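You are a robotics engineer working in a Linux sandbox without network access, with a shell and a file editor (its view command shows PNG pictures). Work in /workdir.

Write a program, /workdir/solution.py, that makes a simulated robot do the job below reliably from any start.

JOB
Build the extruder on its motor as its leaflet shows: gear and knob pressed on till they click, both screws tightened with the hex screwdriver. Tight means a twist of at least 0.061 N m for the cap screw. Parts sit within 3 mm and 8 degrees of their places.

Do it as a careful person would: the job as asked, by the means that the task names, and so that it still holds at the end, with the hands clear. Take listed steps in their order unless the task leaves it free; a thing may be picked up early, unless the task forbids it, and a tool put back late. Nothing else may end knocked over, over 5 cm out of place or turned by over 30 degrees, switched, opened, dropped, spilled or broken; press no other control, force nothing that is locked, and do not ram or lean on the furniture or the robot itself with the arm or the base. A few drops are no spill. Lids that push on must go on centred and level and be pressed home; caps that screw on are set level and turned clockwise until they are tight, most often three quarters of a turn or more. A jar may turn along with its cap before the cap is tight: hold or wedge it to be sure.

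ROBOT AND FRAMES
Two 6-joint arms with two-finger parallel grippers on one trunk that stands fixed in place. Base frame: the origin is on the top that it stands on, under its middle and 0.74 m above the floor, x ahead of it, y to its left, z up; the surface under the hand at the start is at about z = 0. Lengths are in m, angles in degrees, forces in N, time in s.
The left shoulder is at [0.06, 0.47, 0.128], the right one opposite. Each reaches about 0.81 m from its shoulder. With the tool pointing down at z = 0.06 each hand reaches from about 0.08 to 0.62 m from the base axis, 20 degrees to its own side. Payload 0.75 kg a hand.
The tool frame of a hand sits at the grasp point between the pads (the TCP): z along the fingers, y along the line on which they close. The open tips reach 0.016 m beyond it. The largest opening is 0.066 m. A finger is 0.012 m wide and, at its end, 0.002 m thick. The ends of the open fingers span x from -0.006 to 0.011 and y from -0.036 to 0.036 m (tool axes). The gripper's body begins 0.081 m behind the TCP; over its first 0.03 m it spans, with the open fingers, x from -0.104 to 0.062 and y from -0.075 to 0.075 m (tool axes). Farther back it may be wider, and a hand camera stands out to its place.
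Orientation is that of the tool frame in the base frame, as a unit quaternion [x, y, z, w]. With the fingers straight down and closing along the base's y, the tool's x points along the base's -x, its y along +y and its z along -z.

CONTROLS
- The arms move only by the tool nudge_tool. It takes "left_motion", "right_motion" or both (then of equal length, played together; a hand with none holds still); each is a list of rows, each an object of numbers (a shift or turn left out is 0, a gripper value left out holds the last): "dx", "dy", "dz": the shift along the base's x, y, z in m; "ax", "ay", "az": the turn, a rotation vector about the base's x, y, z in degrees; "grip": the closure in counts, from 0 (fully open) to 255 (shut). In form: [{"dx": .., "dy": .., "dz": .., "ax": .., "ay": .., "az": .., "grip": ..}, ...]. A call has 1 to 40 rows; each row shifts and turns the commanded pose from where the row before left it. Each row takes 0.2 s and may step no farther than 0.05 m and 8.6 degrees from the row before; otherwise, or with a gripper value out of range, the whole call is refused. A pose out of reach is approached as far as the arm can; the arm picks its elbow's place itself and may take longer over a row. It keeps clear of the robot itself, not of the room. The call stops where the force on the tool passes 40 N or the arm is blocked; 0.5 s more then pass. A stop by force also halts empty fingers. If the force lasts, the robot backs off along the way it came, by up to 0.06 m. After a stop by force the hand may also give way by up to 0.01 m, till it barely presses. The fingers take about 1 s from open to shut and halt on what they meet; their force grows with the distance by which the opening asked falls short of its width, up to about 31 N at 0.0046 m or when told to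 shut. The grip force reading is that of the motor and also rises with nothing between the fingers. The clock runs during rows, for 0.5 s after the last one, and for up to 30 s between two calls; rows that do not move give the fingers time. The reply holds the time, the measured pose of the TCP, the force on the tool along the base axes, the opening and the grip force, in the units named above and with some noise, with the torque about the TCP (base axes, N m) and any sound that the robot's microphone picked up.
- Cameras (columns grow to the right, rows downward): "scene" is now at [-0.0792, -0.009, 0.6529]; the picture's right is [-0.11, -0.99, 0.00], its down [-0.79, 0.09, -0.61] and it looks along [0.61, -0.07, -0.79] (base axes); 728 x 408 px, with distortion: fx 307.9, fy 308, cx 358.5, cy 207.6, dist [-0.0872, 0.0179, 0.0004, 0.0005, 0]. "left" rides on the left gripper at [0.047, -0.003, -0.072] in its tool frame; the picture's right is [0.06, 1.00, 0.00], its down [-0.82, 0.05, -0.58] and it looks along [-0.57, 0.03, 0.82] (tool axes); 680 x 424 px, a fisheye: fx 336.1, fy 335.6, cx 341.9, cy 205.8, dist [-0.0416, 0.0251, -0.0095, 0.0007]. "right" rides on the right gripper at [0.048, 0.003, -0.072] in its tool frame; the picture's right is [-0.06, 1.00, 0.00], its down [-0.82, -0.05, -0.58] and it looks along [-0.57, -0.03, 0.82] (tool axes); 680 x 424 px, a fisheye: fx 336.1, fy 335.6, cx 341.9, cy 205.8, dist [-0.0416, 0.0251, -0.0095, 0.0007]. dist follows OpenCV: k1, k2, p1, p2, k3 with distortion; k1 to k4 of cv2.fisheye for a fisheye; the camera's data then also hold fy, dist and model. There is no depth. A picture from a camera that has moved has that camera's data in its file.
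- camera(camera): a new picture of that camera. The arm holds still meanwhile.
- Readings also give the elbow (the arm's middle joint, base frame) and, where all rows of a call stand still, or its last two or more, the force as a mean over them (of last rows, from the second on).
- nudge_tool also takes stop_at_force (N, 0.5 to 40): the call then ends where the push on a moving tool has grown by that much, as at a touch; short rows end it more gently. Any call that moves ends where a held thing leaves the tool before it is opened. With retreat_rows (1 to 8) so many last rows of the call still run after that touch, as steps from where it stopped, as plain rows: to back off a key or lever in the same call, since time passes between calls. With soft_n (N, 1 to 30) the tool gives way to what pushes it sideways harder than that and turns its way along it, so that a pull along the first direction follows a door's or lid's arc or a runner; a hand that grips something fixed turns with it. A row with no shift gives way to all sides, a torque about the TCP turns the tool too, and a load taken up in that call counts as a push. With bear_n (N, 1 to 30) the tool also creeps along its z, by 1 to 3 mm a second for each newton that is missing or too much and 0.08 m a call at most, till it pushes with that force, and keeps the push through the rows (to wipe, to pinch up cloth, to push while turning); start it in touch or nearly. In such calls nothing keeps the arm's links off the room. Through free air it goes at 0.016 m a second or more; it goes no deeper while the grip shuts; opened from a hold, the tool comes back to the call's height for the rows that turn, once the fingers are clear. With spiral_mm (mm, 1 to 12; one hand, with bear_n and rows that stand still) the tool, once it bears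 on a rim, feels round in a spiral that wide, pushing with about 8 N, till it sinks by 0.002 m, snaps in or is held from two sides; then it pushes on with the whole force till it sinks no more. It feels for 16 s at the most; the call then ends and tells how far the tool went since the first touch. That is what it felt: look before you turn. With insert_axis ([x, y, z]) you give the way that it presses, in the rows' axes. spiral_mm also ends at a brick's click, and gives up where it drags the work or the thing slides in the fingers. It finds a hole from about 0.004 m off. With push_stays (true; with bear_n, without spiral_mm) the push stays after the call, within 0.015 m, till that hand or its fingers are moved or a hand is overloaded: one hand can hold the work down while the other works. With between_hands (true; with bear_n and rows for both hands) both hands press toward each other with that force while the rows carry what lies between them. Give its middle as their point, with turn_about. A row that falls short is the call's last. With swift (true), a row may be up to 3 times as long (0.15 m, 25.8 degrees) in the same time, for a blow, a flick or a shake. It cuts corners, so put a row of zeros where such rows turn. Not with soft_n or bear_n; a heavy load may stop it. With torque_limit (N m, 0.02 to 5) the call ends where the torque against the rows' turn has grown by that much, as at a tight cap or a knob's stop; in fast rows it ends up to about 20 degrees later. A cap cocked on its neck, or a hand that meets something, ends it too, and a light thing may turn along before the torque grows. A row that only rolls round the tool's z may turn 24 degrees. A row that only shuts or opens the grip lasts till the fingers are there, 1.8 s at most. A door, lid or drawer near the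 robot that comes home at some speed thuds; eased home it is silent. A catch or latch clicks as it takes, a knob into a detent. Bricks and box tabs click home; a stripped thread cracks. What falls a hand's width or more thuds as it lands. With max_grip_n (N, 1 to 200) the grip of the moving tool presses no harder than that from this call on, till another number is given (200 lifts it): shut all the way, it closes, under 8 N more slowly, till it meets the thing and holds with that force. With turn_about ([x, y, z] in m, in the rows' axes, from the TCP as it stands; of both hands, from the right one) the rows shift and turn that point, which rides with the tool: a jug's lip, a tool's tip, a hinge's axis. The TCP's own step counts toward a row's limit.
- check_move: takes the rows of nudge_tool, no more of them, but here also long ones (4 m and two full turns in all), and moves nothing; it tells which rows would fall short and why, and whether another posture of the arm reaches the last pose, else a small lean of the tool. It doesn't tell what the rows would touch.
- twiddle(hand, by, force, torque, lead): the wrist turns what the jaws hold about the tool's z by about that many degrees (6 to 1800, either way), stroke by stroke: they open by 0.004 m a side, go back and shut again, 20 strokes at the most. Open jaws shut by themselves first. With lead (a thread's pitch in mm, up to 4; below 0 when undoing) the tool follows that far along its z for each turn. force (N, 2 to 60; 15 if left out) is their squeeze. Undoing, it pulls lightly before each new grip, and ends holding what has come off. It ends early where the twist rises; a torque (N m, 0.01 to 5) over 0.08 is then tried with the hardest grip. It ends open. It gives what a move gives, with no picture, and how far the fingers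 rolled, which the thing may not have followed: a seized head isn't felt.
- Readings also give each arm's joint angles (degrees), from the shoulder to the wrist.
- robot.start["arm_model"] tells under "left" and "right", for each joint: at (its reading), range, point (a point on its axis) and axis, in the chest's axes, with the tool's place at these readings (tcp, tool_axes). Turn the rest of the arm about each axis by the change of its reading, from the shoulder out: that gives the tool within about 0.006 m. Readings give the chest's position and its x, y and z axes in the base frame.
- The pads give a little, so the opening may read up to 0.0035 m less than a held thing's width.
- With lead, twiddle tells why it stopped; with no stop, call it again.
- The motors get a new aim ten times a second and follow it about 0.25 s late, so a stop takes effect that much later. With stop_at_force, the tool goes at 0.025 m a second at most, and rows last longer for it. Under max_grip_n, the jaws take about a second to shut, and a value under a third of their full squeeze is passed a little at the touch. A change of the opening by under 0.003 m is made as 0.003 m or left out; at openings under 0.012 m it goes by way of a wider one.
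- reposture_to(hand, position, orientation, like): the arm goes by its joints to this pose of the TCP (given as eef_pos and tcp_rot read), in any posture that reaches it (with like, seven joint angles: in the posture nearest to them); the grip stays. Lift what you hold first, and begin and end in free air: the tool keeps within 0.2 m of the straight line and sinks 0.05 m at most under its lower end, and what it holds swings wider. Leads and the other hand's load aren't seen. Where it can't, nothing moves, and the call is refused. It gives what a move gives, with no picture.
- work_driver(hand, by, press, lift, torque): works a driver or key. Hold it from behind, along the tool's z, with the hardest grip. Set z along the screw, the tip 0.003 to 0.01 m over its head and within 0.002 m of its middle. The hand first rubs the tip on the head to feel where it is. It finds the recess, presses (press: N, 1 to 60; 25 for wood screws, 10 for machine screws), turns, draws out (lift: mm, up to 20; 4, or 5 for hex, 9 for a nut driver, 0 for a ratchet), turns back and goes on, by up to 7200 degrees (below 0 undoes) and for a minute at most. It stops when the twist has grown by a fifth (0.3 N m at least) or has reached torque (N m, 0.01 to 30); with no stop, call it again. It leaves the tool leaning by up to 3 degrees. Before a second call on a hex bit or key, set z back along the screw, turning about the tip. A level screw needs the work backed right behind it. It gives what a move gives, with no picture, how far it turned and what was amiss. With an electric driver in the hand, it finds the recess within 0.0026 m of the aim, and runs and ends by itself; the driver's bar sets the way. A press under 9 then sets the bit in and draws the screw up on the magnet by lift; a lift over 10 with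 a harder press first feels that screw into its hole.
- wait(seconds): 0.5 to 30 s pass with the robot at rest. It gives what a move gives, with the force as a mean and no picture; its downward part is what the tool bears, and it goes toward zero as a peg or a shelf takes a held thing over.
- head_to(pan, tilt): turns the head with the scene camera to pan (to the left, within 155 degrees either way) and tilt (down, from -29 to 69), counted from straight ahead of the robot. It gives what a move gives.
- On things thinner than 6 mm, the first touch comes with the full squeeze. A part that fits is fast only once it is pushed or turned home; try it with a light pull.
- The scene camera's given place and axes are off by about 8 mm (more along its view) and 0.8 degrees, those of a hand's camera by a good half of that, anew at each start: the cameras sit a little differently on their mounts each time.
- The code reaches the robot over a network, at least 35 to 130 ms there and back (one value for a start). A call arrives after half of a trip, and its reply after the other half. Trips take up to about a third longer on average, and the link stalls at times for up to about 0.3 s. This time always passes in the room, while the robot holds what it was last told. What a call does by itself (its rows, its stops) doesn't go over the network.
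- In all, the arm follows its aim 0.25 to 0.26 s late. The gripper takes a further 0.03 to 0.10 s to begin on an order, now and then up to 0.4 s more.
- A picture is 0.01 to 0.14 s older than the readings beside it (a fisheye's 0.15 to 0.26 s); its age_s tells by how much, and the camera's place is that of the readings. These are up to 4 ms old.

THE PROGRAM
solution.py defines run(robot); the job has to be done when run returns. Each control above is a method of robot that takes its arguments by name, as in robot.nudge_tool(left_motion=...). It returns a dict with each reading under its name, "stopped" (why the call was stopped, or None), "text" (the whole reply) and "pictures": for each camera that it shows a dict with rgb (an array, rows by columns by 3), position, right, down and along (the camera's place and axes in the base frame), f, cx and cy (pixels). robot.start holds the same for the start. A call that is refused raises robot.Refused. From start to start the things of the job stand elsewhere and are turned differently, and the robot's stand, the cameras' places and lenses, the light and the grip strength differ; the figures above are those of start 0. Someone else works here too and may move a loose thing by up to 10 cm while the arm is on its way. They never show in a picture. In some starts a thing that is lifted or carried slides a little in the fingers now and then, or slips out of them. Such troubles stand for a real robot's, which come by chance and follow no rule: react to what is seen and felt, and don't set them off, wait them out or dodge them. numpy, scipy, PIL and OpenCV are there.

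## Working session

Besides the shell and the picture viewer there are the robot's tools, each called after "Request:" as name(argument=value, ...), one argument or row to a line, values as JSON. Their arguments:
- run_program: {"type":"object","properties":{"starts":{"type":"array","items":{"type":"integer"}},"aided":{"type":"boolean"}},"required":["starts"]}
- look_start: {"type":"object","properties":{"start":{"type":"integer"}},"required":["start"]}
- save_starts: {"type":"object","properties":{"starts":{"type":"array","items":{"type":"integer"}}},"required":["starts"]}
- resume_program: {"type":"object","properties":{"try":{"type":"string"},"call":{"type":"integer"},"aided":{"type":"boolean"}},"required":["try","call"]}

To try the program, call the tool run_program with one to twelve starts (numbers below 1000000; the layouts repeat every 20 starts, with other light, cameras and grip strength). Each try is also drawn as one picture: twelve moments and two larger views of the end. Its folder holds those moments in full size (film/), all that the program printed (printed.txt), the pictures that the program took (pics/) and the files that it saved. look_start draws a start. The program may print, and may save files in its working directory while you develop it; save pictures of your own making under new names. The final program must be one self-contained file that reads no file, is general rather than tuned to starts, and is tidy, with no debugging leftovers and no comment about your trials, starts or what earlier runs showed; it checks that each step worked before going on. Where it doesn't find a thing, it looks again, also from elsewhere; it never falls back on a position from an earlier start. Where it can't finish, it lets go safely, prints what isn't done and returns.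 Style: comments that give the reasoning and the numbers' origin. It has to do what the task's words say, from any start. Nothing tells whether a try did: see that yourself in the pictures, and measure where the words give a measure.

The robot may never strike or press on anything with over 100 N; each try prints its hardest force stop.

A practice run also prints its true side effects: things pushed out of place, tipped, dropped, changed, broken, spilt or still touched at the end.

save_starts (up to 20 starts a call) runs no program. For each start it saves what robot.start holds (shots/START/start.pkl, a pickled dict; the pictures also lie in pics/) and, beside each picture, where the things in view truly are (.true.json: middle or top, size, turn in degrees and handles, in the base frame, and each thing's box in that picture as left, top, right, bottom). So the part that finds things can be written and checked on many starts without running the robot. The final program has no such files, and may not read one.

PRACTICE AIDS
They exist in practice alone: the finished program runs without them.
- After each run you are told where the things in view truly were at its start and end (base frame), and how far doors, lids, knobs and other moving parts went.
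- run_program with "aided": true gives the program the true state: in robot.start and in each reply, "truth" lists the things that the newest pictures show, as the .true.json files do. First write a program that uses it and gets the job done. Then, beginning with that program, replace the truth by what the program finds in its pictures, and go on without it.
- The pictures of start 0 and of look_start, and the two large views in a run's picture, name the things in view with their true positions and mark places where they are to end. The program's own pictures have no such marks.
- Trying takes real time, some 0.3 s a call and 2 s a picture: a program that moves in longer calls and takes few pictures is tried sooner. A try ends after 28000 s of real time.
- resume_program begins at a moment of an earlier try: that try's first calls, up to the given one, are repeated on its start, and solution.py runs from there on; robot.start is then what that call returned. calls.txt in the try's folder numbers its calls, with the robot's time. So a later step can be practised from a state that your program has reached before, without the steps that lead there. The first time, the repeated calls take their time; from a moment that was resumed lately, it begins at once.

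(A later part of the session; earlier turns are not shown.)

```bash
cd /workdir; cat src/70_handle*
```

```text
# ---------------------------------------------------------------------------------------------
# Taking parts and putting them in
# ---------------------------------------------------------------------------------------------

# A way to hold a part: the fingertips' pose in the part's frame, how far they reach past the point
# that they pinch, and the part's width there.
Hold = namedtuple('Hold', 'cost arm tips depth width')
FREE_SPOTS = list(product((170, 220, 270), range(-160, 161, 40)))      # near the middle, where both arms work well
# Where to try a part that sticks, across and along the closing line. Across it the camera can't well
# tell a part that lies aside from one that lies deeper in the fingers.
PROBES = ((0, 0), (0, 0), (0.8, 0), (-0.8, 0), (0, 0), (0, 0.7), (0, -0.7), (1.5, 0), (-1.5, 0), (0, 0))


def cheapest(options):
    return min(options, key=lambda option: option[0])


class Handler(Kit):
    def carrier(self, part):
        return next((arm for arm in self.arms if arm.load is part), None)

    def jostle(self):
        """After a touch the seated parts may lie anywhere in their play."""
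        for part in self.things:
            if part.seated:
                part.fade(0.6, part.play)

    # Planning

    def awkward(self, arm, tips, width, but=(), rise=40.0):
        """The cost of having the fingers there at that opening, and of coming down from so much higher."""
        cost = max(strain(arm.hand, raised(tips, z) @ inverse(TIPS)) for z in (0, rise))
        if cost == np.inf:
            return cost
        points = moved(tips, hand_points(min(width, OPEN)))
        # The fingertips are placed within a millimetre or two, the hand's body less well.
        margins = 0.04 * length(points - tips[:3, 3])
        gap, room = self.clearance(points, but, margins), self.room(points, margins)
        if gap < -0.5 or (points[:, 2] - margins).min() < 0.5:
            return np.inf
        # The head's picture tells only roughly what else is in the way, so that rules nothing out.
        return cost + 6 / (gap + 1) ** 2 + 40 / (max(room, 0) + 4) ** 2 + max(-room, 0) / 2 + (tilt_of(tips @ DOWN) / 28) ** 2

    def putting(self, part, hold):
        """The cost of putting the part in with this hold, and the pose that suits the hold best."""
        return cheapest((self.awkward(hold.arm, raised(part.base.at @ goal, part.drop) @ hold.tips, hold.width + 3, [part], part.entry + 15), goal)
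                        for goal in part.goals())

    def holds(self, part):
        """The ways to hold the part, each with the cost of putting it in so. Putting asks for more
        precision than taking, and counts for more."""
        holds = []
        for arm, (rank, (point, depth, yaw, width)), lean in product(self.arms, enumerate(part.holds), range(-48, 49, 12)):
            for flip in (0, 180)[:1 + (part.period == 360)]:
                hold = Hold(0.0, arm, hand_pose(point, yaw + flip, lean) @ pose((0, 0, depth)), depth, width)
                # Leant that way, the camera looks down the screw and its head hides its shank.
                blind = part.shape is SCREW and -40 < lean < 0
                holds.append(hold._replace(cost=1.7 * self.putting(part, hold)[0] + 0.7 * rank + 5 * blind))
        return sorted(holds, key=lambda hold: hold.cost)

    def taking(self, part, holds, at):
        """The best of these holds on the part if it lies at that pose. Fingers that would touch the
        table may take it a little higher up."""
        best = holds[0]._replace(cost=np.inf)
        for hold, turned in product(holds, part.turns()):
            if hold.cost < best.cost:
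                tips = at @ turned @ hold.tips
                lift = max(0.0, 1.2 - moved(tips, both_sides(FINGER_POINTS, hold.width + 12))[..., 2].min())
                cost = hold.cost + lift / 2 + self.awkward(hold.arm, raised(tips, lift), hold.width + 12, [part]) if lift < 5 else np.inf
                if cost < best.cost:
                    best = hold._replace(cost=cost, tips=inverse(at) @ raised(tips, lift))
        return best

    @staticmethod
    def present_hold(arm):
        return Hold(0.0, arm, inverse(arm.load.at) @ arm.tips.at, 0.0, arm.held)

    # Taking

    def fetch(self, part):
        """Finds the part and takes it in a hold that serves to put it in. If there is no good one where
        it lies, it is first moved to a better place on the table."""
        for last in (False, True):
            self.find(part)
            holds = self.holds(part)
            direct = self.taking(part, holds, part.at)
            note('PLAN', part.name, direct.arm.hand, direct.cost, 'best put', holds[0].cost, 'lean', tilt_of(direct.tips @ DOWN))
            if holds[0].cost == np.inf:
                raise Setback(f'there is no room to put the {part.name} in')
            if direct.cost < np.inf and (last or part.parent or direct.cost < holds[0].cost + 7):
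                return self.take(part, direct)
            anyhow = self.taking(part, [hold._replace(cost=0.0) for hold in holds], part.at)
            self.set_down(self.take(part, anyhow), holds)
        raise Setback(f'no hold serves for the {part.name}')

    def take(self, part, hold):
        """Comes down on the part in stages, looking again at each, and lifts it."""
        if hold.cost == np.inf:
            raise Setback(f'the fingers cannot get at the {part.name}')
        arm, sockets = hold.arm, [self.holder] * (part.parent is self.holder)
        goal = lambda height: raised(part.at @ hold.tips, height)
        top = moved(part.at, part.shape.corners)[:, 2].max() - goal(0)[2, 3] + 7
        self.travel(arm, arm.tips, goal(top + 25), alone=not self.carrier(part))
        arm.open_to(min(hold.width + 12, OPEN))
        for near in (False, True):
            if near:
                arm.move(arm.tips, goal(top + 3))
                arm.settle(arm.tips, goal(top), 1.0)
            if part not in self.observe(arm, sockets + [part]):
                raise Setback(f'the {part.name} is not where it was')
        if top > 28:
            arm.move(arm.tips, goal(15))
        for gain in (0.7, 0.5, 0.5, 0.4):
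            miss = arm.stroke(arm.tips, goal(0), min(top + 4, 15))
            if np.all(np.abs(twist_of(inverse(goal(0)) @ arm.tips.at)[:3]) < (1.3, 1.6, 1.0)):
                break
            arm.lead = arm.lead + gain * miss
        self.observe(arm, [part])
        self.grasp(part, hold)
        arm.rise(50 if sockets else 25)
        self.observe(arm, [])
        note('held', twist_of(arm.grip.local), arm.width)
        return arm

    def grasp(self, part, hold):
        """Shuts the fingers, which stand round the part. A hand that held it before lets go."""
        arm, giver = hold.arm, self.carrier(part)
        off = twist_of(inverse(part.at @ hold.tips) @ arm.tips.at)
        arm.open_to(0)
        note('took', part.name, off, 'width', arm.width)
        # The pads give by up to 3.5 mm.
        if not -4 < arm.width - hold.width < 2:
            arm.open_to(min(hold.width + 12, OPEN))
            raise Setback(f'the fingers shut to {arm.width:.1f} mm on the {part.name}')
        if giver:
            giver.load = None
            giver.open_to(OPEN)
        # The squeeze centres the part and sets it square to the pads.
        pinch = pose((0, 0, -hold.depth))
        arm.grip.put(arm.tips, pinch, (0.6, 0.25, 0.5, 0.5, 1.2, 0.5))
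        part.put(arm.grip, inverse(hold.tips @ twist(off * (1, 0, 1, 0, 1, 0)) @ pinch), np.zeros(6))
        arm.load, arm.held, part.merit, part.seated = part, hold.width, np.inf, False

    # Putting down

    def lower(self, arm, frame, level):
        """Goes straight down in short steps till the frame is at that level or meets something, which
        shows as lag and a growing push. Gives how far above the level it ended."""
        aimed, push = frame.at[2, 3], 0.0
        while frame.at[2, 3] > level + 0.6 and aimed > level - 3:
            step = min(3.2, max(aimed - level, 1.5))
            push, aimed = 0.8 * push + arm.sink(frame, step), aimed - step
            if push > 4 and frame.at[2, 3] - aimed > 1.5 or frame.at[2, 3] - aimed > 6:
                break
        note('  lower', frame.at[2, 3] - level, 'lag', frame.at[2, 3] - aimed, 'push', push)
        return frame.at[2, 3] - level

    def let_go(self, arm, wider):
        top = moved(arm.load.at, arm.load.shape.corners)[:, 2].max()
        arm.load = None
        arm.open_to(min(arm.held + wider, OPEN))
        arm.rise(max(35, top + 15 - arm.tips.at[2, 3]))
        arm.open_to(OPEN)

    def set_down(self, arm, holds=()):
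        """Puts the part in the fingers on a free spot of the table, where these holds can take it again."""
        part, hold = arm.load, self.present_hold(arm)
        gaps = [min(self.clearance(points), self.room(points)) for points in np.array([[(*spot, 5.0)] for spot in FREE_SPOTS])]
        spots = [FREE_SPOTS[i] for i in np.argsort(-np.minimum(gaps, 50) + 0.05 * length(np.array(FREE_SPOTS) - (190, 0)))[:3]]
        options = []
        for spot, yaw, rest in product(spots, range(0, 360, 30), part.rests):
            at = part.lying(spot, yaw, rest)
            # If the hand is in the way, the part has to fall the last bit; a screw can't stand at all.
            cost, fall = cheapest((self.awkward(arm, raised(at, fall) @ hold.tips, hold.width + 8, [part]) + fall, fall) for fall in (0, 6, 15, 30))
            options.append((cost + 8 * (any(rest) != (part.shape in (SCREW, DRIVER))), raised(at, fall), at))
        options = sorted(options, key=lambda option: option[0])[:24]
        _, goal, _ = cheapest((cost + (min(self.taking(part, holds[:8], at).cost, 50) if holds else 0), goal, at) for cost, goal, at in options)
        self.travel(arm, part, raised(goal, 30))
        self.observe(arm, [])
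        arm.move(part, raised(goal, 10))
        self.lower(arm, part, goal[2, 3])
        self.let_go(arm, 8)
        part.forget()
        part.known = self.inspect(part, moved(goal, part.shape.middle)[:2])

    def insert(self, arm):
        """Lines the part up just over its pin or hole and lowers it. Where it sticks it is raised a
        little, measured and lined up anew, and from the third time on a little to one side or another."""
        part = arm.load
        marks = [self.holder] if part is self.driver else self.marks()
        cost, goal = self.putting(part, self.present_hold(arm))
        if cost == np.inf:
            self.set_down(arm)
            raise Setback(f'the {part.name} has turned too far in the fingers')
        seat = lambda height: raised(part.base.at @ goal, height)
        high = max(part.entry + 15, (SHAFT + 8 - seat(0)[2, 3]) * (part is not self.driver))
        self.travel(arm, part, seat(high))
        arm.grip.loosen((0.3, 0.05, 0.3, 0.1, 0.7, 0.1))
        if marks[0] not in self.observe(arm, marks) and part.shape.radius > 30:
            # A broad part hides the motor, which is then seen past its side.
            arm.move(part, min((pose(side * arm.tips.at[:3, 1]) @ part.at for side in (60, -60)),
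                               key=lambda at: stretch(arm.hand, at @ inverse(part.at) @ arm.tips.at)))
            self.observe(arm, marks)
            arm.move(part, seat(high))
        self.check_hold(arm, seat(0))
        arm.move(part, seat(part.entry + 8))
        arm.settle(part, seat(part.entry + 2.5), 1.0)
        hover = part.entry + 2.5
        for count, probe in enumerate(PROBES):
            self.observe(arm, marks)
            self.check_hold(arm, seat(0))
            note('grip', twist_of(arm.grip.local), 'doubt', np.sqrt(np.diag(self.world.doubt(part, part.base))))
            aside = upright(0, 0, 0, yaw_of(arm.tips.at @ DOWN))[:3, :2] @ probe
            arm.settle(part, pose(aside) @ seat(hover), 0.35 if part.shape is SCREW else 0.6, 8 if hover > part.entry else 5)
            left = self.slide_in(arm, seat)
            note('lowered', twist_of(inverse(seat(0)) @ part.at))
            self.jostle()
            if left < min(4.0, part.entry - part.drop - 3):
                break
            hover = part.drop + left + 2.5 if part.drop + left < part.entry - 7 and count % 3 != 2 else part.entry + 2.5
            arm.rise(seat(hover + 2)[2, 3] - part.at[2, 3], 4)
            arm.grip.loosen((0.15, 0.03, 0.15, 0.1, 2.0, 0.1))
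            arm.stroke(part, seat(hover), 5)
        else:
            raise Setback(f'the {part.name} does not go in')
        self.let_go(arm, 3)
        part.put(part.base, raised(goal, part.proud), np.add(part.play, (0, 0, 0.85, 0, 0, 0)))
        part.seated = part is not self.driver
        if part not in self.observe(arm, marks + [part]) and not self.confirm(part):
            part.forget()
            raise Setback(f'the {part.name} is not in its place')
        note('placed', part.name, twist_of(inverse(goal) @ part.local))

    def check_hold(self, arm, goal):
        """A part that has swung round in the fingers needs a new plan."""
        if length(twist_of(inverse(goal) @ arm.load.at)[3:]) > 9:
            raise Setback(f'the {arm.load.name} has turned in the fingers')

    def slide_in(self, arm, seat):
        """Lowers the part in the fingers. Gives how far above its drop height it stuck. A screw that
        misses its hole gives way in the fingers with hardly a push, so it is looked at on the way."""
        part = arm.load
        if part.shape is SCREW and part.at[2, 3] > seat(part.entry)[2, 3]:
            self.lower(arm, part, seat(part.entry - 4)[2, 3])
            arm.grip.loosen((0.3, 0.03, 0.8, 0.1, 3.0, 0.1))
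            self.observe(arm, [])
            off = (part.at - seat(part.entry))[:3, 3]
            note('  screw tip', off, tilt_of(part.at))
            if off[2] > -1.8 or length(off[:2]) > 2.0:
                return part.entry - part.drop
        return self.lower(arm, part, seat(part.drop)[2, 3])

    def install(self, part):
        self.insert(self.carrier(part) or self.fetch(part))
```

```bash
cd /workdir; cat src/40_parts.py src/45_world.py src/50_servo.py
```

```text
# ---------------------------------------------------------------------------------------------
# The kit and the hand, as measured in close pictures. Each part's frame is turned like the
# motor's when the part is in its place, with its origin in its underside.
# ---------------------------------------------------------------------------------------------

HOLE = 23.52                      # the motor's pin and tapped holes lie this far from its shaft in x and y
PLATE = 60.2                      # heights over the table: the motor's top,
FLOOR = PLATE + 5.6               # the floor of the body on it,
WALL = PLATE + 21.7               # the top of the body's wall,
LID = WALL + 4.2                  # the top of the cover,
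SHAFT, PIN = 98.0, 88.3           # the ends of the shaft and the pin

MOTOR = Shape([box(-42.0, 42.0, -54.95, 54.95, 0, 4.1), box(-34.5, 34.5, -34.5, 34.5, 3, 29, plain=True),
               box(-27.7, 27.7, -27.7, 27.7, 28, 53.4, plain=True), box(-28.68, 28.68, -28.68, 28.68, 53.4, PLATE),
               Post(0, 0, 3.8, PLATE, SHAFT), Post(HOLE, -HOLE, 2.77, PLATE, PIN)],
              rings=[(-HOLE, side * HOLE, 2.16, PLATE) for side in (1, -1)]
              + [(i * 30.16, j * 45.26, 3.87, 5.7) for i, j in product((1, -1), repeat=2)])
MOTOR_MARKS = Shape(MOTOR.solids[-1:], rings=[(-HOLE, side * HOLE, 2.16, PLATE) for side in (1, -1)])      # tell its two ends apart
BODY = Shape([box(-29.4, 29.4, -29.4, 29.4, 0, 5.6), box(-29.4, -17.13, -29.4, 29.4, 5.6, 21.7),
              box(-17.13, -7.42, 13.73, 28.52, 5.6, 17.35), box(-3.9, 13.0, 14.3, 15.7, 5.6, 8.7, plain=True),
              box(-3.9, 13.0, 28.0, 29.4, 5.6, 8.7, plain=True)],
             rings=[(-HOLE, HOLE, 2.9, 21.7), (-HOLE, -HOLE, 2.9, 21.7), (HOLE, -HOLE, 3.56, 5.6), (0, 0, 4.69, 5.6)])
BUSH = Shape([Post(0, 0, 5.45, 0.3, 15.45)], spacing=0.7)      # its rounded rim makes it look shorter than its 16.1
LEVER = Shape([box(-5.97, 5.97, 6.0, 65.9, 0, 12.6), box(-29.25, -6.0, -6.6, 5.45, 0, 5.7, -6.4),
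               Post(0, 0, 8.98, 0, 12.6), Post(-23.5, 2.6, 3.6, 5.7, 12.9)], rings=[(0, 0, 6.65, 12.7)], spacing=1.0)
SPRING = Shape([Roller(5.35, -11.1, 11.1)], spacing=0.7)
GEAR = Shape([Post(0, 0, 8.6, 0.5, 14)], rings=[(0, 0, 4.58, 14)], spacing=0.7)
BEARING = Shape([Post(0, 0, 11.16, 0.3, 6.8)], rings=[(0, 0, 9.2, 7.1), (0, 0, 5.87, 7.1)], spacing=0.9)
COVER = Shape([box(-29.4, 29.4, -29.4, 29.4, 0, 4.2, plain=True), box(13.92, 20.0, -5.67, 23.81, 4.2, 13.9)],
              rings=[(-HOLE, HOLE, 2.94, 4.2), (-HOLE, -HOLE, 2.94, 4.2), (HOLE, -HOLE, 3.42, 4.2), (0, 0, 4.79, 4.2)],
              lines=[moved(upright(0, 0, 4.2, yaw), [(29.4, -29.4, 0), (29.4, 29.4, 0)]) for yaw in (0, 90, 180, 270)])
SCREW = Shape([Post(0, 0, 2.2, 0.3, 30.6), Post(0, 0, 3.93, 30.6, 35)], spacing=0.6)
KNOB = Shape([Post(0, 0, 13.2, 0, 13.4)], spacing=0.9)
DRIVER = Shape([Solid(np.r_[polygon(6, 6.8, 60.3), polygon(6, 13.7, 70.2), polygon(6, 13.7, 135.2), polygon(6, 9.85, 143.1)]),
                Post(0, 0, 1.9, 0, 60.3)], spacing=1.5)
HOLDER = Shape([box(-19.8, 19.8, -21.7, 99.5, 0, 2.9), box(-9.07, 9.07, 31.9, 91.5, 2.9, 18.9),
                box(-11.75, 11.75, -11.75, 11.75, 2.9, 43.1)], rings=[(0, 21.9, 3.9, 4.1), (0, 0, 2.73, 43.1)], spacing=1.5)
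SOCKETS = (79.7, 45.8)            # where the screws stand along the holder, from the driver's hole

# Their colours, as View.tint gives them.
RED, BLUE, GREEN, YELLOW = (0.8, 0, 0), (-0.4, 0.47, 0), (-0.62, -0.45, 0), (0.22, -0.9, 0)
WHITE, GREY, BLACK = (0, 0, 0.26), (0, 0, -0.7), (0, 0, -1.7)

# The hand is described from the middle of the fingertips' ends, which lies here in the tool's frame.
TIPS = pose((3.8, 0, 14.5))
# A finger's inner face has a far edge, an end, and beside that a near outer edge; y counts outwards.
FAR, FAR_END, NEAR_END, OUTER_END, OUTER = np.array([(-24.5, 5.37, -53.8), (-4.89, -0.16, -0.2), (4.88, -0.02, 0.19),
                                                     (4.88, 1.48, 0.19), (11.82, 16.24, -33.8)])


def surface(corners, counts):
    """A grid over the faces of a six-sided solid, whose corners come in the order of itertools.product."""
    shares = np.array([s for s in product(*(np.linspace(0, 1, n) for n in counts)) if 0 in s or 1 in s])
    return np.prod(np.where(np.array(list(product((0, 1), repeat=3))), shares[:, None], 1 - shares[:, None]), 2) @ corners


def taper(end, root, counts):
    """The surface between two level rectangles, each given as x0, x1, y0, y1, z."""
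    return surface(np.array([(x, y, part[4]) for part in (end, root) for x in part[:2] for y in part[2:4]]), counts)


FINGER = (-5.5, 5.5, 0, 1.8, 0), (-22.7, 14.3, 5, 22, -49), (-30, 22, 6, 25, -95)      # its section at three heights
FINGER_POINTS = np.r_[taper(*FINGER[:2], (17, 8, 4)), taper(*FINGER[1:], (6, 6, 3))]
PALM_POINTS = np.r_[taper((-36, 28, -75, 75, -95), (-36, 28, -75, 75, -145), (4, 6, 12)),
                    taper((-108, 58, -28, 28, -95), (-108, 58, -28, 28, -145), (4, 13, 5)),
                    taper((28, 58, -20, 20, -79), (28, 58, -20, 20, -95), (2, 4, 4)),
                    taper((-40, 32, -36, 36, -145), (-40, 32, -36, 36, -250), (6, 4, 4))]


def both_sides(points, width):
    """Points of one finger, put on both at this opening."""
    out = np.asarray(points, float) + (0, width / 2, 0)
    return np.array([out, out * (1, -1, 1)])


def hand_points(width):
    return np.concatenate([*both_sides(FINGER_POINTS, width), PALM_POINTS])


def finger_solids(width):
    return Shape([Solid(corners, plain=True) for corners in both_sides(taper(*FINGER[:2], (2, 2, 2)), width)])


def finger_edges(width):
    return Shape(lines=both_sides([(FAR, FAR_END), (FAR_END, NEAR_END), (OUTER_END, OUTER)], width).reshape(-1, 2, 3))


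# ---------------------------------------------------------------------------------------------
# What is known of where things are: a tree of frames under one Kalman filter. Every picture of
# a thing corrects the thing, the camera's mount and the arm's joint readings together.
# ---------------------------------------------------------------------------------------------

class Frame:
    """An uncertain pose in a parent frame, or on the table if the parent is None."""

    def __init__(self, world, parent, local, spreads):
        self.world, self.slot = world, slice(len(world.cov), len(world.cov) + len(spreads))
        world.cov = np.pad(world.cov, (0, len(spreads)))
        world.frames.append(self)
        self.put(parent, local, spreads)

    def put(self, parent, local, spreads):
        """Forgets what was known, and starts from this pose with these standard deviations."""
        self.parent, self.local = parent, local
        self.fade(0.0, spreads)

    def fade(self, kept, spreads):
        self.world.cov[self.slot] *= kept
        self.world.cov[:, self.slot] *= kept
        self.loosen(np.sqrt(1 - kept ** 2) * np.array(spreads))

    def loosen(self, spreads):
        self.world.cov[self.slot, self.slot] += np.diag(np.square(spreads))

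    def turn_by(self, change):
        """Takes other axes for the same thing."""
        slopes = carried(inverse(change))
        self.world.cov[self.slot] = slopes @ self.world.cov[self.slot]
        self.world.cov[:, self.slot] = self.world.cov[:, self.slot] @ slopes.T
        self.local = self.local @ change

    @property
    def at(self):
        return self.parent.at @ self.local if self.parent else self.local

    def slopes(self, into):
        """How the frame moves, in the given axes, with each of the filter's unknowns."""
        slopes = self.parent.slopes(into) if self.parent else np.zeros((6, len(self.world.cov)))
        slopes[:, self.slot] = carried(into @ self.at)
        return slopes

    def correct(self, change):
        self.local = self.local @ twist(change)


class Chain(Frame):
    """An arm up to its tool. Its unknowns are how far each joint truly stands from its reading,
    and how much more the shoulder gives when the arm reaches out."""

    def __init__(self, world, hand):
        super().__init__(world, None, np.zeros(7), (1.0, 0.7, 0.7, 2.0, 2.0, 2.5, 0.2))
        self.hand, self.joints = hand, np.zeros(6)

    def errors(self, joints):
        return self.local[:6] + np.eye(6)[1] * self.local[6] * np.sin(np.radians(joints[1]))

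    @property
    def at(self):
        return tool_at(self.hand, self.joints + self.errors(self.joints))

    def slopes(self, into):
        frames = links(self.hand, self.joints + self.errors(self.joints))
        columns = [carried(into @ frame)[:, 3 + axis] for frame, axis in zip(frames, AXES)]
        slopes = np.zeros((6, len(self.world.cov)))
        slopes[:, self.slot] = np.transpose(columns + [columns[1] * np.sin(np.radians(self.joints[1]))])
        return slopes

    def correct(self, change):
        self.local = self.local + change


class World:
    def __init__(self):
        self.frames, self.cov = [], np.zeros((0, 0))

    @staticmethod
    def slopes(frame, other):
        into = inverse(frame.at)
        return frame.slopes(into) - other.slopes(into)

    def doubt(self, frame, other):
        """The covariance of a frame's pose as seen from another, in its own axes."""
        slopes = self.slopes(frame, other)
        return slopes @ self.cov @ slopes.T

    def learn(self, frame, camera, fit, depth=0.003):
        """Takes in a fit. However many edge points it has, shape and lens are only so exact:
        0.1 mm and 0.15 degrees, and that share of the distance."""
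        floor = np.diag(np.square([0.1] * 3 + [0.15] * 3))
        floor[:3, :3] += np.outer(*[depth * inverse(fit.at)[:3, 3]] * 2)
        soften = np.linalg.inv(np.eye(6) + fit.information @ floor)
        information, pull, done = soften @ fit.information, soften @ fit.pull, np.zeros(len(self.cov))
        for _ in range(3):
            slopes = self.slopes(frame, camera)
            off = twist_of(inverse(camera.at @ fit.at) @ frame.at) - slopes @ done
            gain = self.cov @ slopes.T @ np.linalg.inv(np.eye(6) + information @ slopes @ self.cov @ slopes.T)
            change = gain @ (pull - information @ off) - done
            for each in self.frames:
                each.correct(change[each.slot])
            done += change
        self.cov -= gain @ information @ slopes @ self.cov
        self.cov = (self.cov + self.cov.T) / 2


# ---------------------------------------------------------------------------------------------
# Moving an arm
# ---------------------------------------------------------------------------------------------

WOBBLE = (0.35, 0.35, 0.35, 0.12, 0.12, 0.12)      # what the joint errors leave unexplained, anew in each posture
SLACK = np.array([0.11, 0.65, 0.5, 0.2, 0.23, 0.22])      # by friction a joint stays this far behind its command
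RUN_UP = np.array([0.35, 1.0, 0.5, 0.45, 0.5, 0.6])      # enough to break each joint loose
OPEN = 66.0


class Arm:
    """One arm. Goals are true poses of a frame that rides on the hand; the joints are commanded
    past their goals by what friction holds them back, which is learnt as they move."""

    def __init__(self, robot, world, hand):
        self.robot, self.hand, self.load, self.held, self.heard = robot, hand, None, 0.0, []
        self.chain = Chain(world, hand)
        self.tool = Frame(world, self.chain, np.eye(4), WOBBLE)
        self.read(robot.start)
        mount = inverse(self.chain.at) @ View(robot.start['pictures'][hand]).told
        self.camera = Frame(world, self.tool, mount, (4, 4, 5, 0.4, 0.4, 0.4))
        self.tips = Frame(world, self.tool, TIPS, (1.2, 0.6, 1.2, 0.4, 0.4, 0.4))
        self.grip = Frame(world, self.tips, np.eye(4), np.zeros(6))
        self.command = joints_for(hand, raised(self.chain.at, 6.5))      # at rest the tool hangs this far below it
        self.lead, self.way, self.moves = np.zeros(6), np.zeros(6), 2

    def read(self, reply):
        told = {key[len(self.hand) + 1:]: value for key, value in reply.items() if key.startswith(self.hand + '_')}
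        self.joints = joints_for(self.hand, pose(1000 * np.array(told['eef_pos']), Rotation.from_quat(told['tcp_rot']).as_matrix()))
        self.width, self.force = 1000 * told['width'], np.array(told.get('mean force', told['wrist_force']))
        self.torque = told['moment'][2]
        kept = np.exp(-max(0.0, np.abs(self.joints - self.chain.joints).max() - 0.2) / 6)
        self.tool.local = twist(kept * twist_of(self.tool.local))
        self.tool.fade(kept, WOBBLE)
        self.chain.joints = self.joints
        if reply.get('heard'):
            self.heard.append(reply['heard'])
        return reply

    def check_load(self):
        if self.load and self.width < 1.5:
            lost, self.load = self.load, None
            lost.forget()
            raise Setback(f'the {lost.name} slipped out of the fingers')

    def send(self, commands, turning=7.5, **limits):
        """Runs through these joint commands, a row each where the limits of a row allow."""
        poses, rows = [tool_at(self.hand, self.command)], []
        for start, end in zip([self.command] + commands, commands):
            step = twist_of(inverse(poses[-1]) @ tool_at(self.hand, end))
            count = int(max(length(step[:3]) / 42, length(step[3:]) / turning, np.abs(end - start).max() / turning)) + 1
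            poses += [tool_at(self.hand, start + (end - start) * (i + 1) / count) for i in range(count)]
        for a, b in zip(poses, poses[1:]):
            values = np.r_[(b - a)[:3, 3] / 1000, turn_of(b[:3, :3] @ a[:3, :3].T)]
            rows.append(dict(zip(('dx', 'dy', 'dz', 'ax', 'ay', 'az'), values.tolist())))
        self.command = commands[-1]
        for first in range(0, len(rows), 40):
            reply = self.read(self.robot.nudge_tool(**{self.hand + '_motion': rows[first:first + 40]}, **limits))
            if reply['stopped']:
                # A stop leaves the command on the rows' line, as far along as the tool got.
                line = [between(a, b, s) for a, b in zip(poses, poses[1:]) for s in np.linspace(0, 1, 9)]
                here = inverse(tool_at(self.hand, self.joints))
                self.command = joints_for(self.hand, min(line, key=lambda at: length(twist_of(here @ at))))
                self.rest(1.0)
                raise Setback(reply['stopped'])
        self.check_load()

    def roll(self, angle, turning=23.0, **limits):
        """Turns the wrist alone, by so much a row."""
        self.send([self.command + (0, 0, 0, 0, 0, angle)], turning, **limits)

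    def anchor(self):
        """Makes the robot's command the one that is kept here. Only then does a roll leave the other joints still."""
        at = tool_at(self.hand, self.command)
        self.read(self.robot.reposture_to(hand=self.hand, position=(at[:3, 3] / 1000).tolist(), like=np.insert(self.joints, 2, 0).tolist(),
                                          orientation=Rotation.from_matrix(at[:3, :3]).as_quat().tolist()))

    def rest(self, seconds):
        self.read(self.robot.wait(seconds=seconds))
        self.check_load()

    def mean_torque(self):
        """The twist about the vertical; one reading of it scatters by 0.02 N m."""
        return np.mean([self.read(self.robot.wait(seconds=0.5))[self.hand + '_moment'][2] for _ in range(4)])

    def sideways(self, frame, shift):
        """The change of command for a small level shift. It uses waist and wrist alone, as the
        shoulder's friction would swallow it and turn it into a change of height."""
        frames, change = links(self.hand, self.joints), np.zeros(6)
        slopes = [np.radians(np.cross(frames[i][:3, AXES[i]], (frame.at - frames[i])[:3, 3]))[:2] for i in (0, 4)]
        change[[0, 4]] = np.linalg.solve(np.transpose(slopes), shift)
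        return change

    def aim(self, joints, way):
        """The command that brings the joints to these readings, moving that way."""
        return joints - droop(self.hand, joints) + self.lead + way * SLACK

    def follow(self, goals):
        commands = []
        for last, goal in zip([self.joints] + goals, goals):
            self.way = np.where(np.abs(goal - last) > 0.02, np.sign(goal - last), self.way)
            commands.append(self.aim(goal, self.way))
        self.send(commands)

    def joints_at(self, frame, goal):
        """The joint readings that put the frame there; a goal too far out is met with a lean."""
        joints = joints_for(self.hand, drawn_in(self.hand, goal @ inverse(frame.at) @ self.chain.at, STRETCH + 4))
        return joints - self.chain.errors(joints)

    def line(self, frame, start, goal, step):
        """Joint readings along a straight line, slower at its ends."""
        gap = twist_of(inverse(start) @ goal)
        return [self.joints_at(frame, between(start, goal, s)) for s in eased(max(length(gap[:3]) / step, length(gap[3:]) / 5))]

    def move(self, frame, goal, step=10.0):
        self.follow(self.line(frame, frame.at, goal, step))

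    def rise(self, height, step=10.0):
        self.move(self.tips, raised(self.tips.at, height), step)

    def stroke(self, frame, goal, height):
        """Backs off by that height and comes down on the goal, every joint with a run-up from a
        fixed side, so that friction takes much the same toll each time. Gives what the joints miss."""
        end, above = (self.joints_at(frame, raised(goal, z)) for z in (0, height))
        way = np.where(end - above > -0.1, 1.0, -1.0)
        back = above - way * np.maximum(RUN_UP - np.abs(end - above), 0)
        clear = self.joints_at(frame, raised(frame.at, max(0.0, goal[2, 3] + 0.6 * height - frame.at[2, 3])))
        commands = [self.aim(clear, np.sign(clear - self.joints) * (np.abs(clear - self.joints) > 0.1))]
        commands += [self.aim(back, -way)] * 2
        commands += [self.aim(above + (end - above) * s, way) for s in np.linspace(0.1, 1, int(height / 3.5) + 2)]
        self.way = way
        self.send(commands)
        return end - self.joints

    def settle(self, frame, goal, within, height=8.0):
        """Strokes till the frame rests that near the goal sideways. Each stroke lands some 0.5 mm
        astray by chance, so the misses are averaged and the demand is eased little by little."""
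        for count in range(30):
            miss = self.stroke(frame, goal, height)
            off = (frame.at - goal)[:3, 3]
            if length(off[:2]) < within + 0.025 * count and abs(off[2]) < 1.2 + 0.02 * count:
                break
            self.lead = self.lead + miss * max(0.2, 0.9 if length(off) > 2.5 else 0.7 / (1 + count))
        note('  settled', count + 1, off)

    def sink(self, frame, depth):
        """Carries the last stroke on downwards. Gives how much the push from below grew."""
        before, start = self.force[2], self.joints_at(frame, frame.at)
        rows = int(depth / 3) + 2
        self.send([self.command + self.joints_at(frame, raised(frame.at, -depth * (i + 1) / rows)) - start for i in range(rows)])
        return self.force[2] - before

    def recall(self):
        """After a free move, corrects the idea of the robot's command, which no reading tells."""
        self.command = self.command + (self.aim(self.joints, self.way) - self.command) / self.moves
        self.moves = min(self.moves + 1, 5)

    def back_off(self, height):
        """Goes straight up after a call that left the command in an unknown place."""
        start, rows = self.joints, int(height / 6) + 1
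        self.read(self.robot.nudge_tool(**{self.hand + '_motion': [{'dz': height / rows / 1000}] * rows}))
        self.way, self.moves = np.sign(self.joints - start) * (np.abs(self.joints - start) > 0.3), 1
        self.recall()

    def open_to(self, width):
        counts = int(np.clip(round(255 * (1 - width / OPEN)), 0, 255))
        self.read(self.robot.nudge_tool(**{self.hand + '_motion': [{'grip': counts}]}))

    def picture(self):
        self.rest(0.5)      # a picture is a quarter of a second old
        return View(self.robot.camera(camera=self.hand)['pictures'][self.hand], self.camera)

    def mask_fingers(self, view):
        outline = [FAR_END + 1.5 * (FAR - FAR_END), FAR_END, NEAR_END, OUTER_END, OUTER_END + 1.35 * (OUTER - OUTER_END)]
        path = np.concatenate([np.linspace(a, b, 8) for a, b in zip(outline, outline[1:])])
        hidden = np.zeros_like(view.free)
        for side, points in zip((1, -1), both_sides(path, self.width)):
            pixels = view.project(moved(inverse(self.camera.at) @ self.tips.at, points))
            beyond = [(view.centre[0] + side * 999, pixels[-1, 1]), (view.centre[0] + side * 999, 999), (pixels[0, 0], 999)]
            cv2.fillPoly(hidden, [np.round(np.r_[pixels, beyond]).astype(np.int32)], 1)
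        view.free[cv2.dilate(hidden, np.ones((7, 7), np.uint8)) > 0] = 0


def eased(rows):
    """Shares of a way of about so many rows, with a gentle start and end."""
    if rows < 1:
        return [1.0]
    count = int(rows) + 2
    speeds = np.minimum(np.minimum(np.arange(count) + 1, count - np.arange(count)), 2.5)
    return np.cumsum(speeds) / speeds.sum()
```

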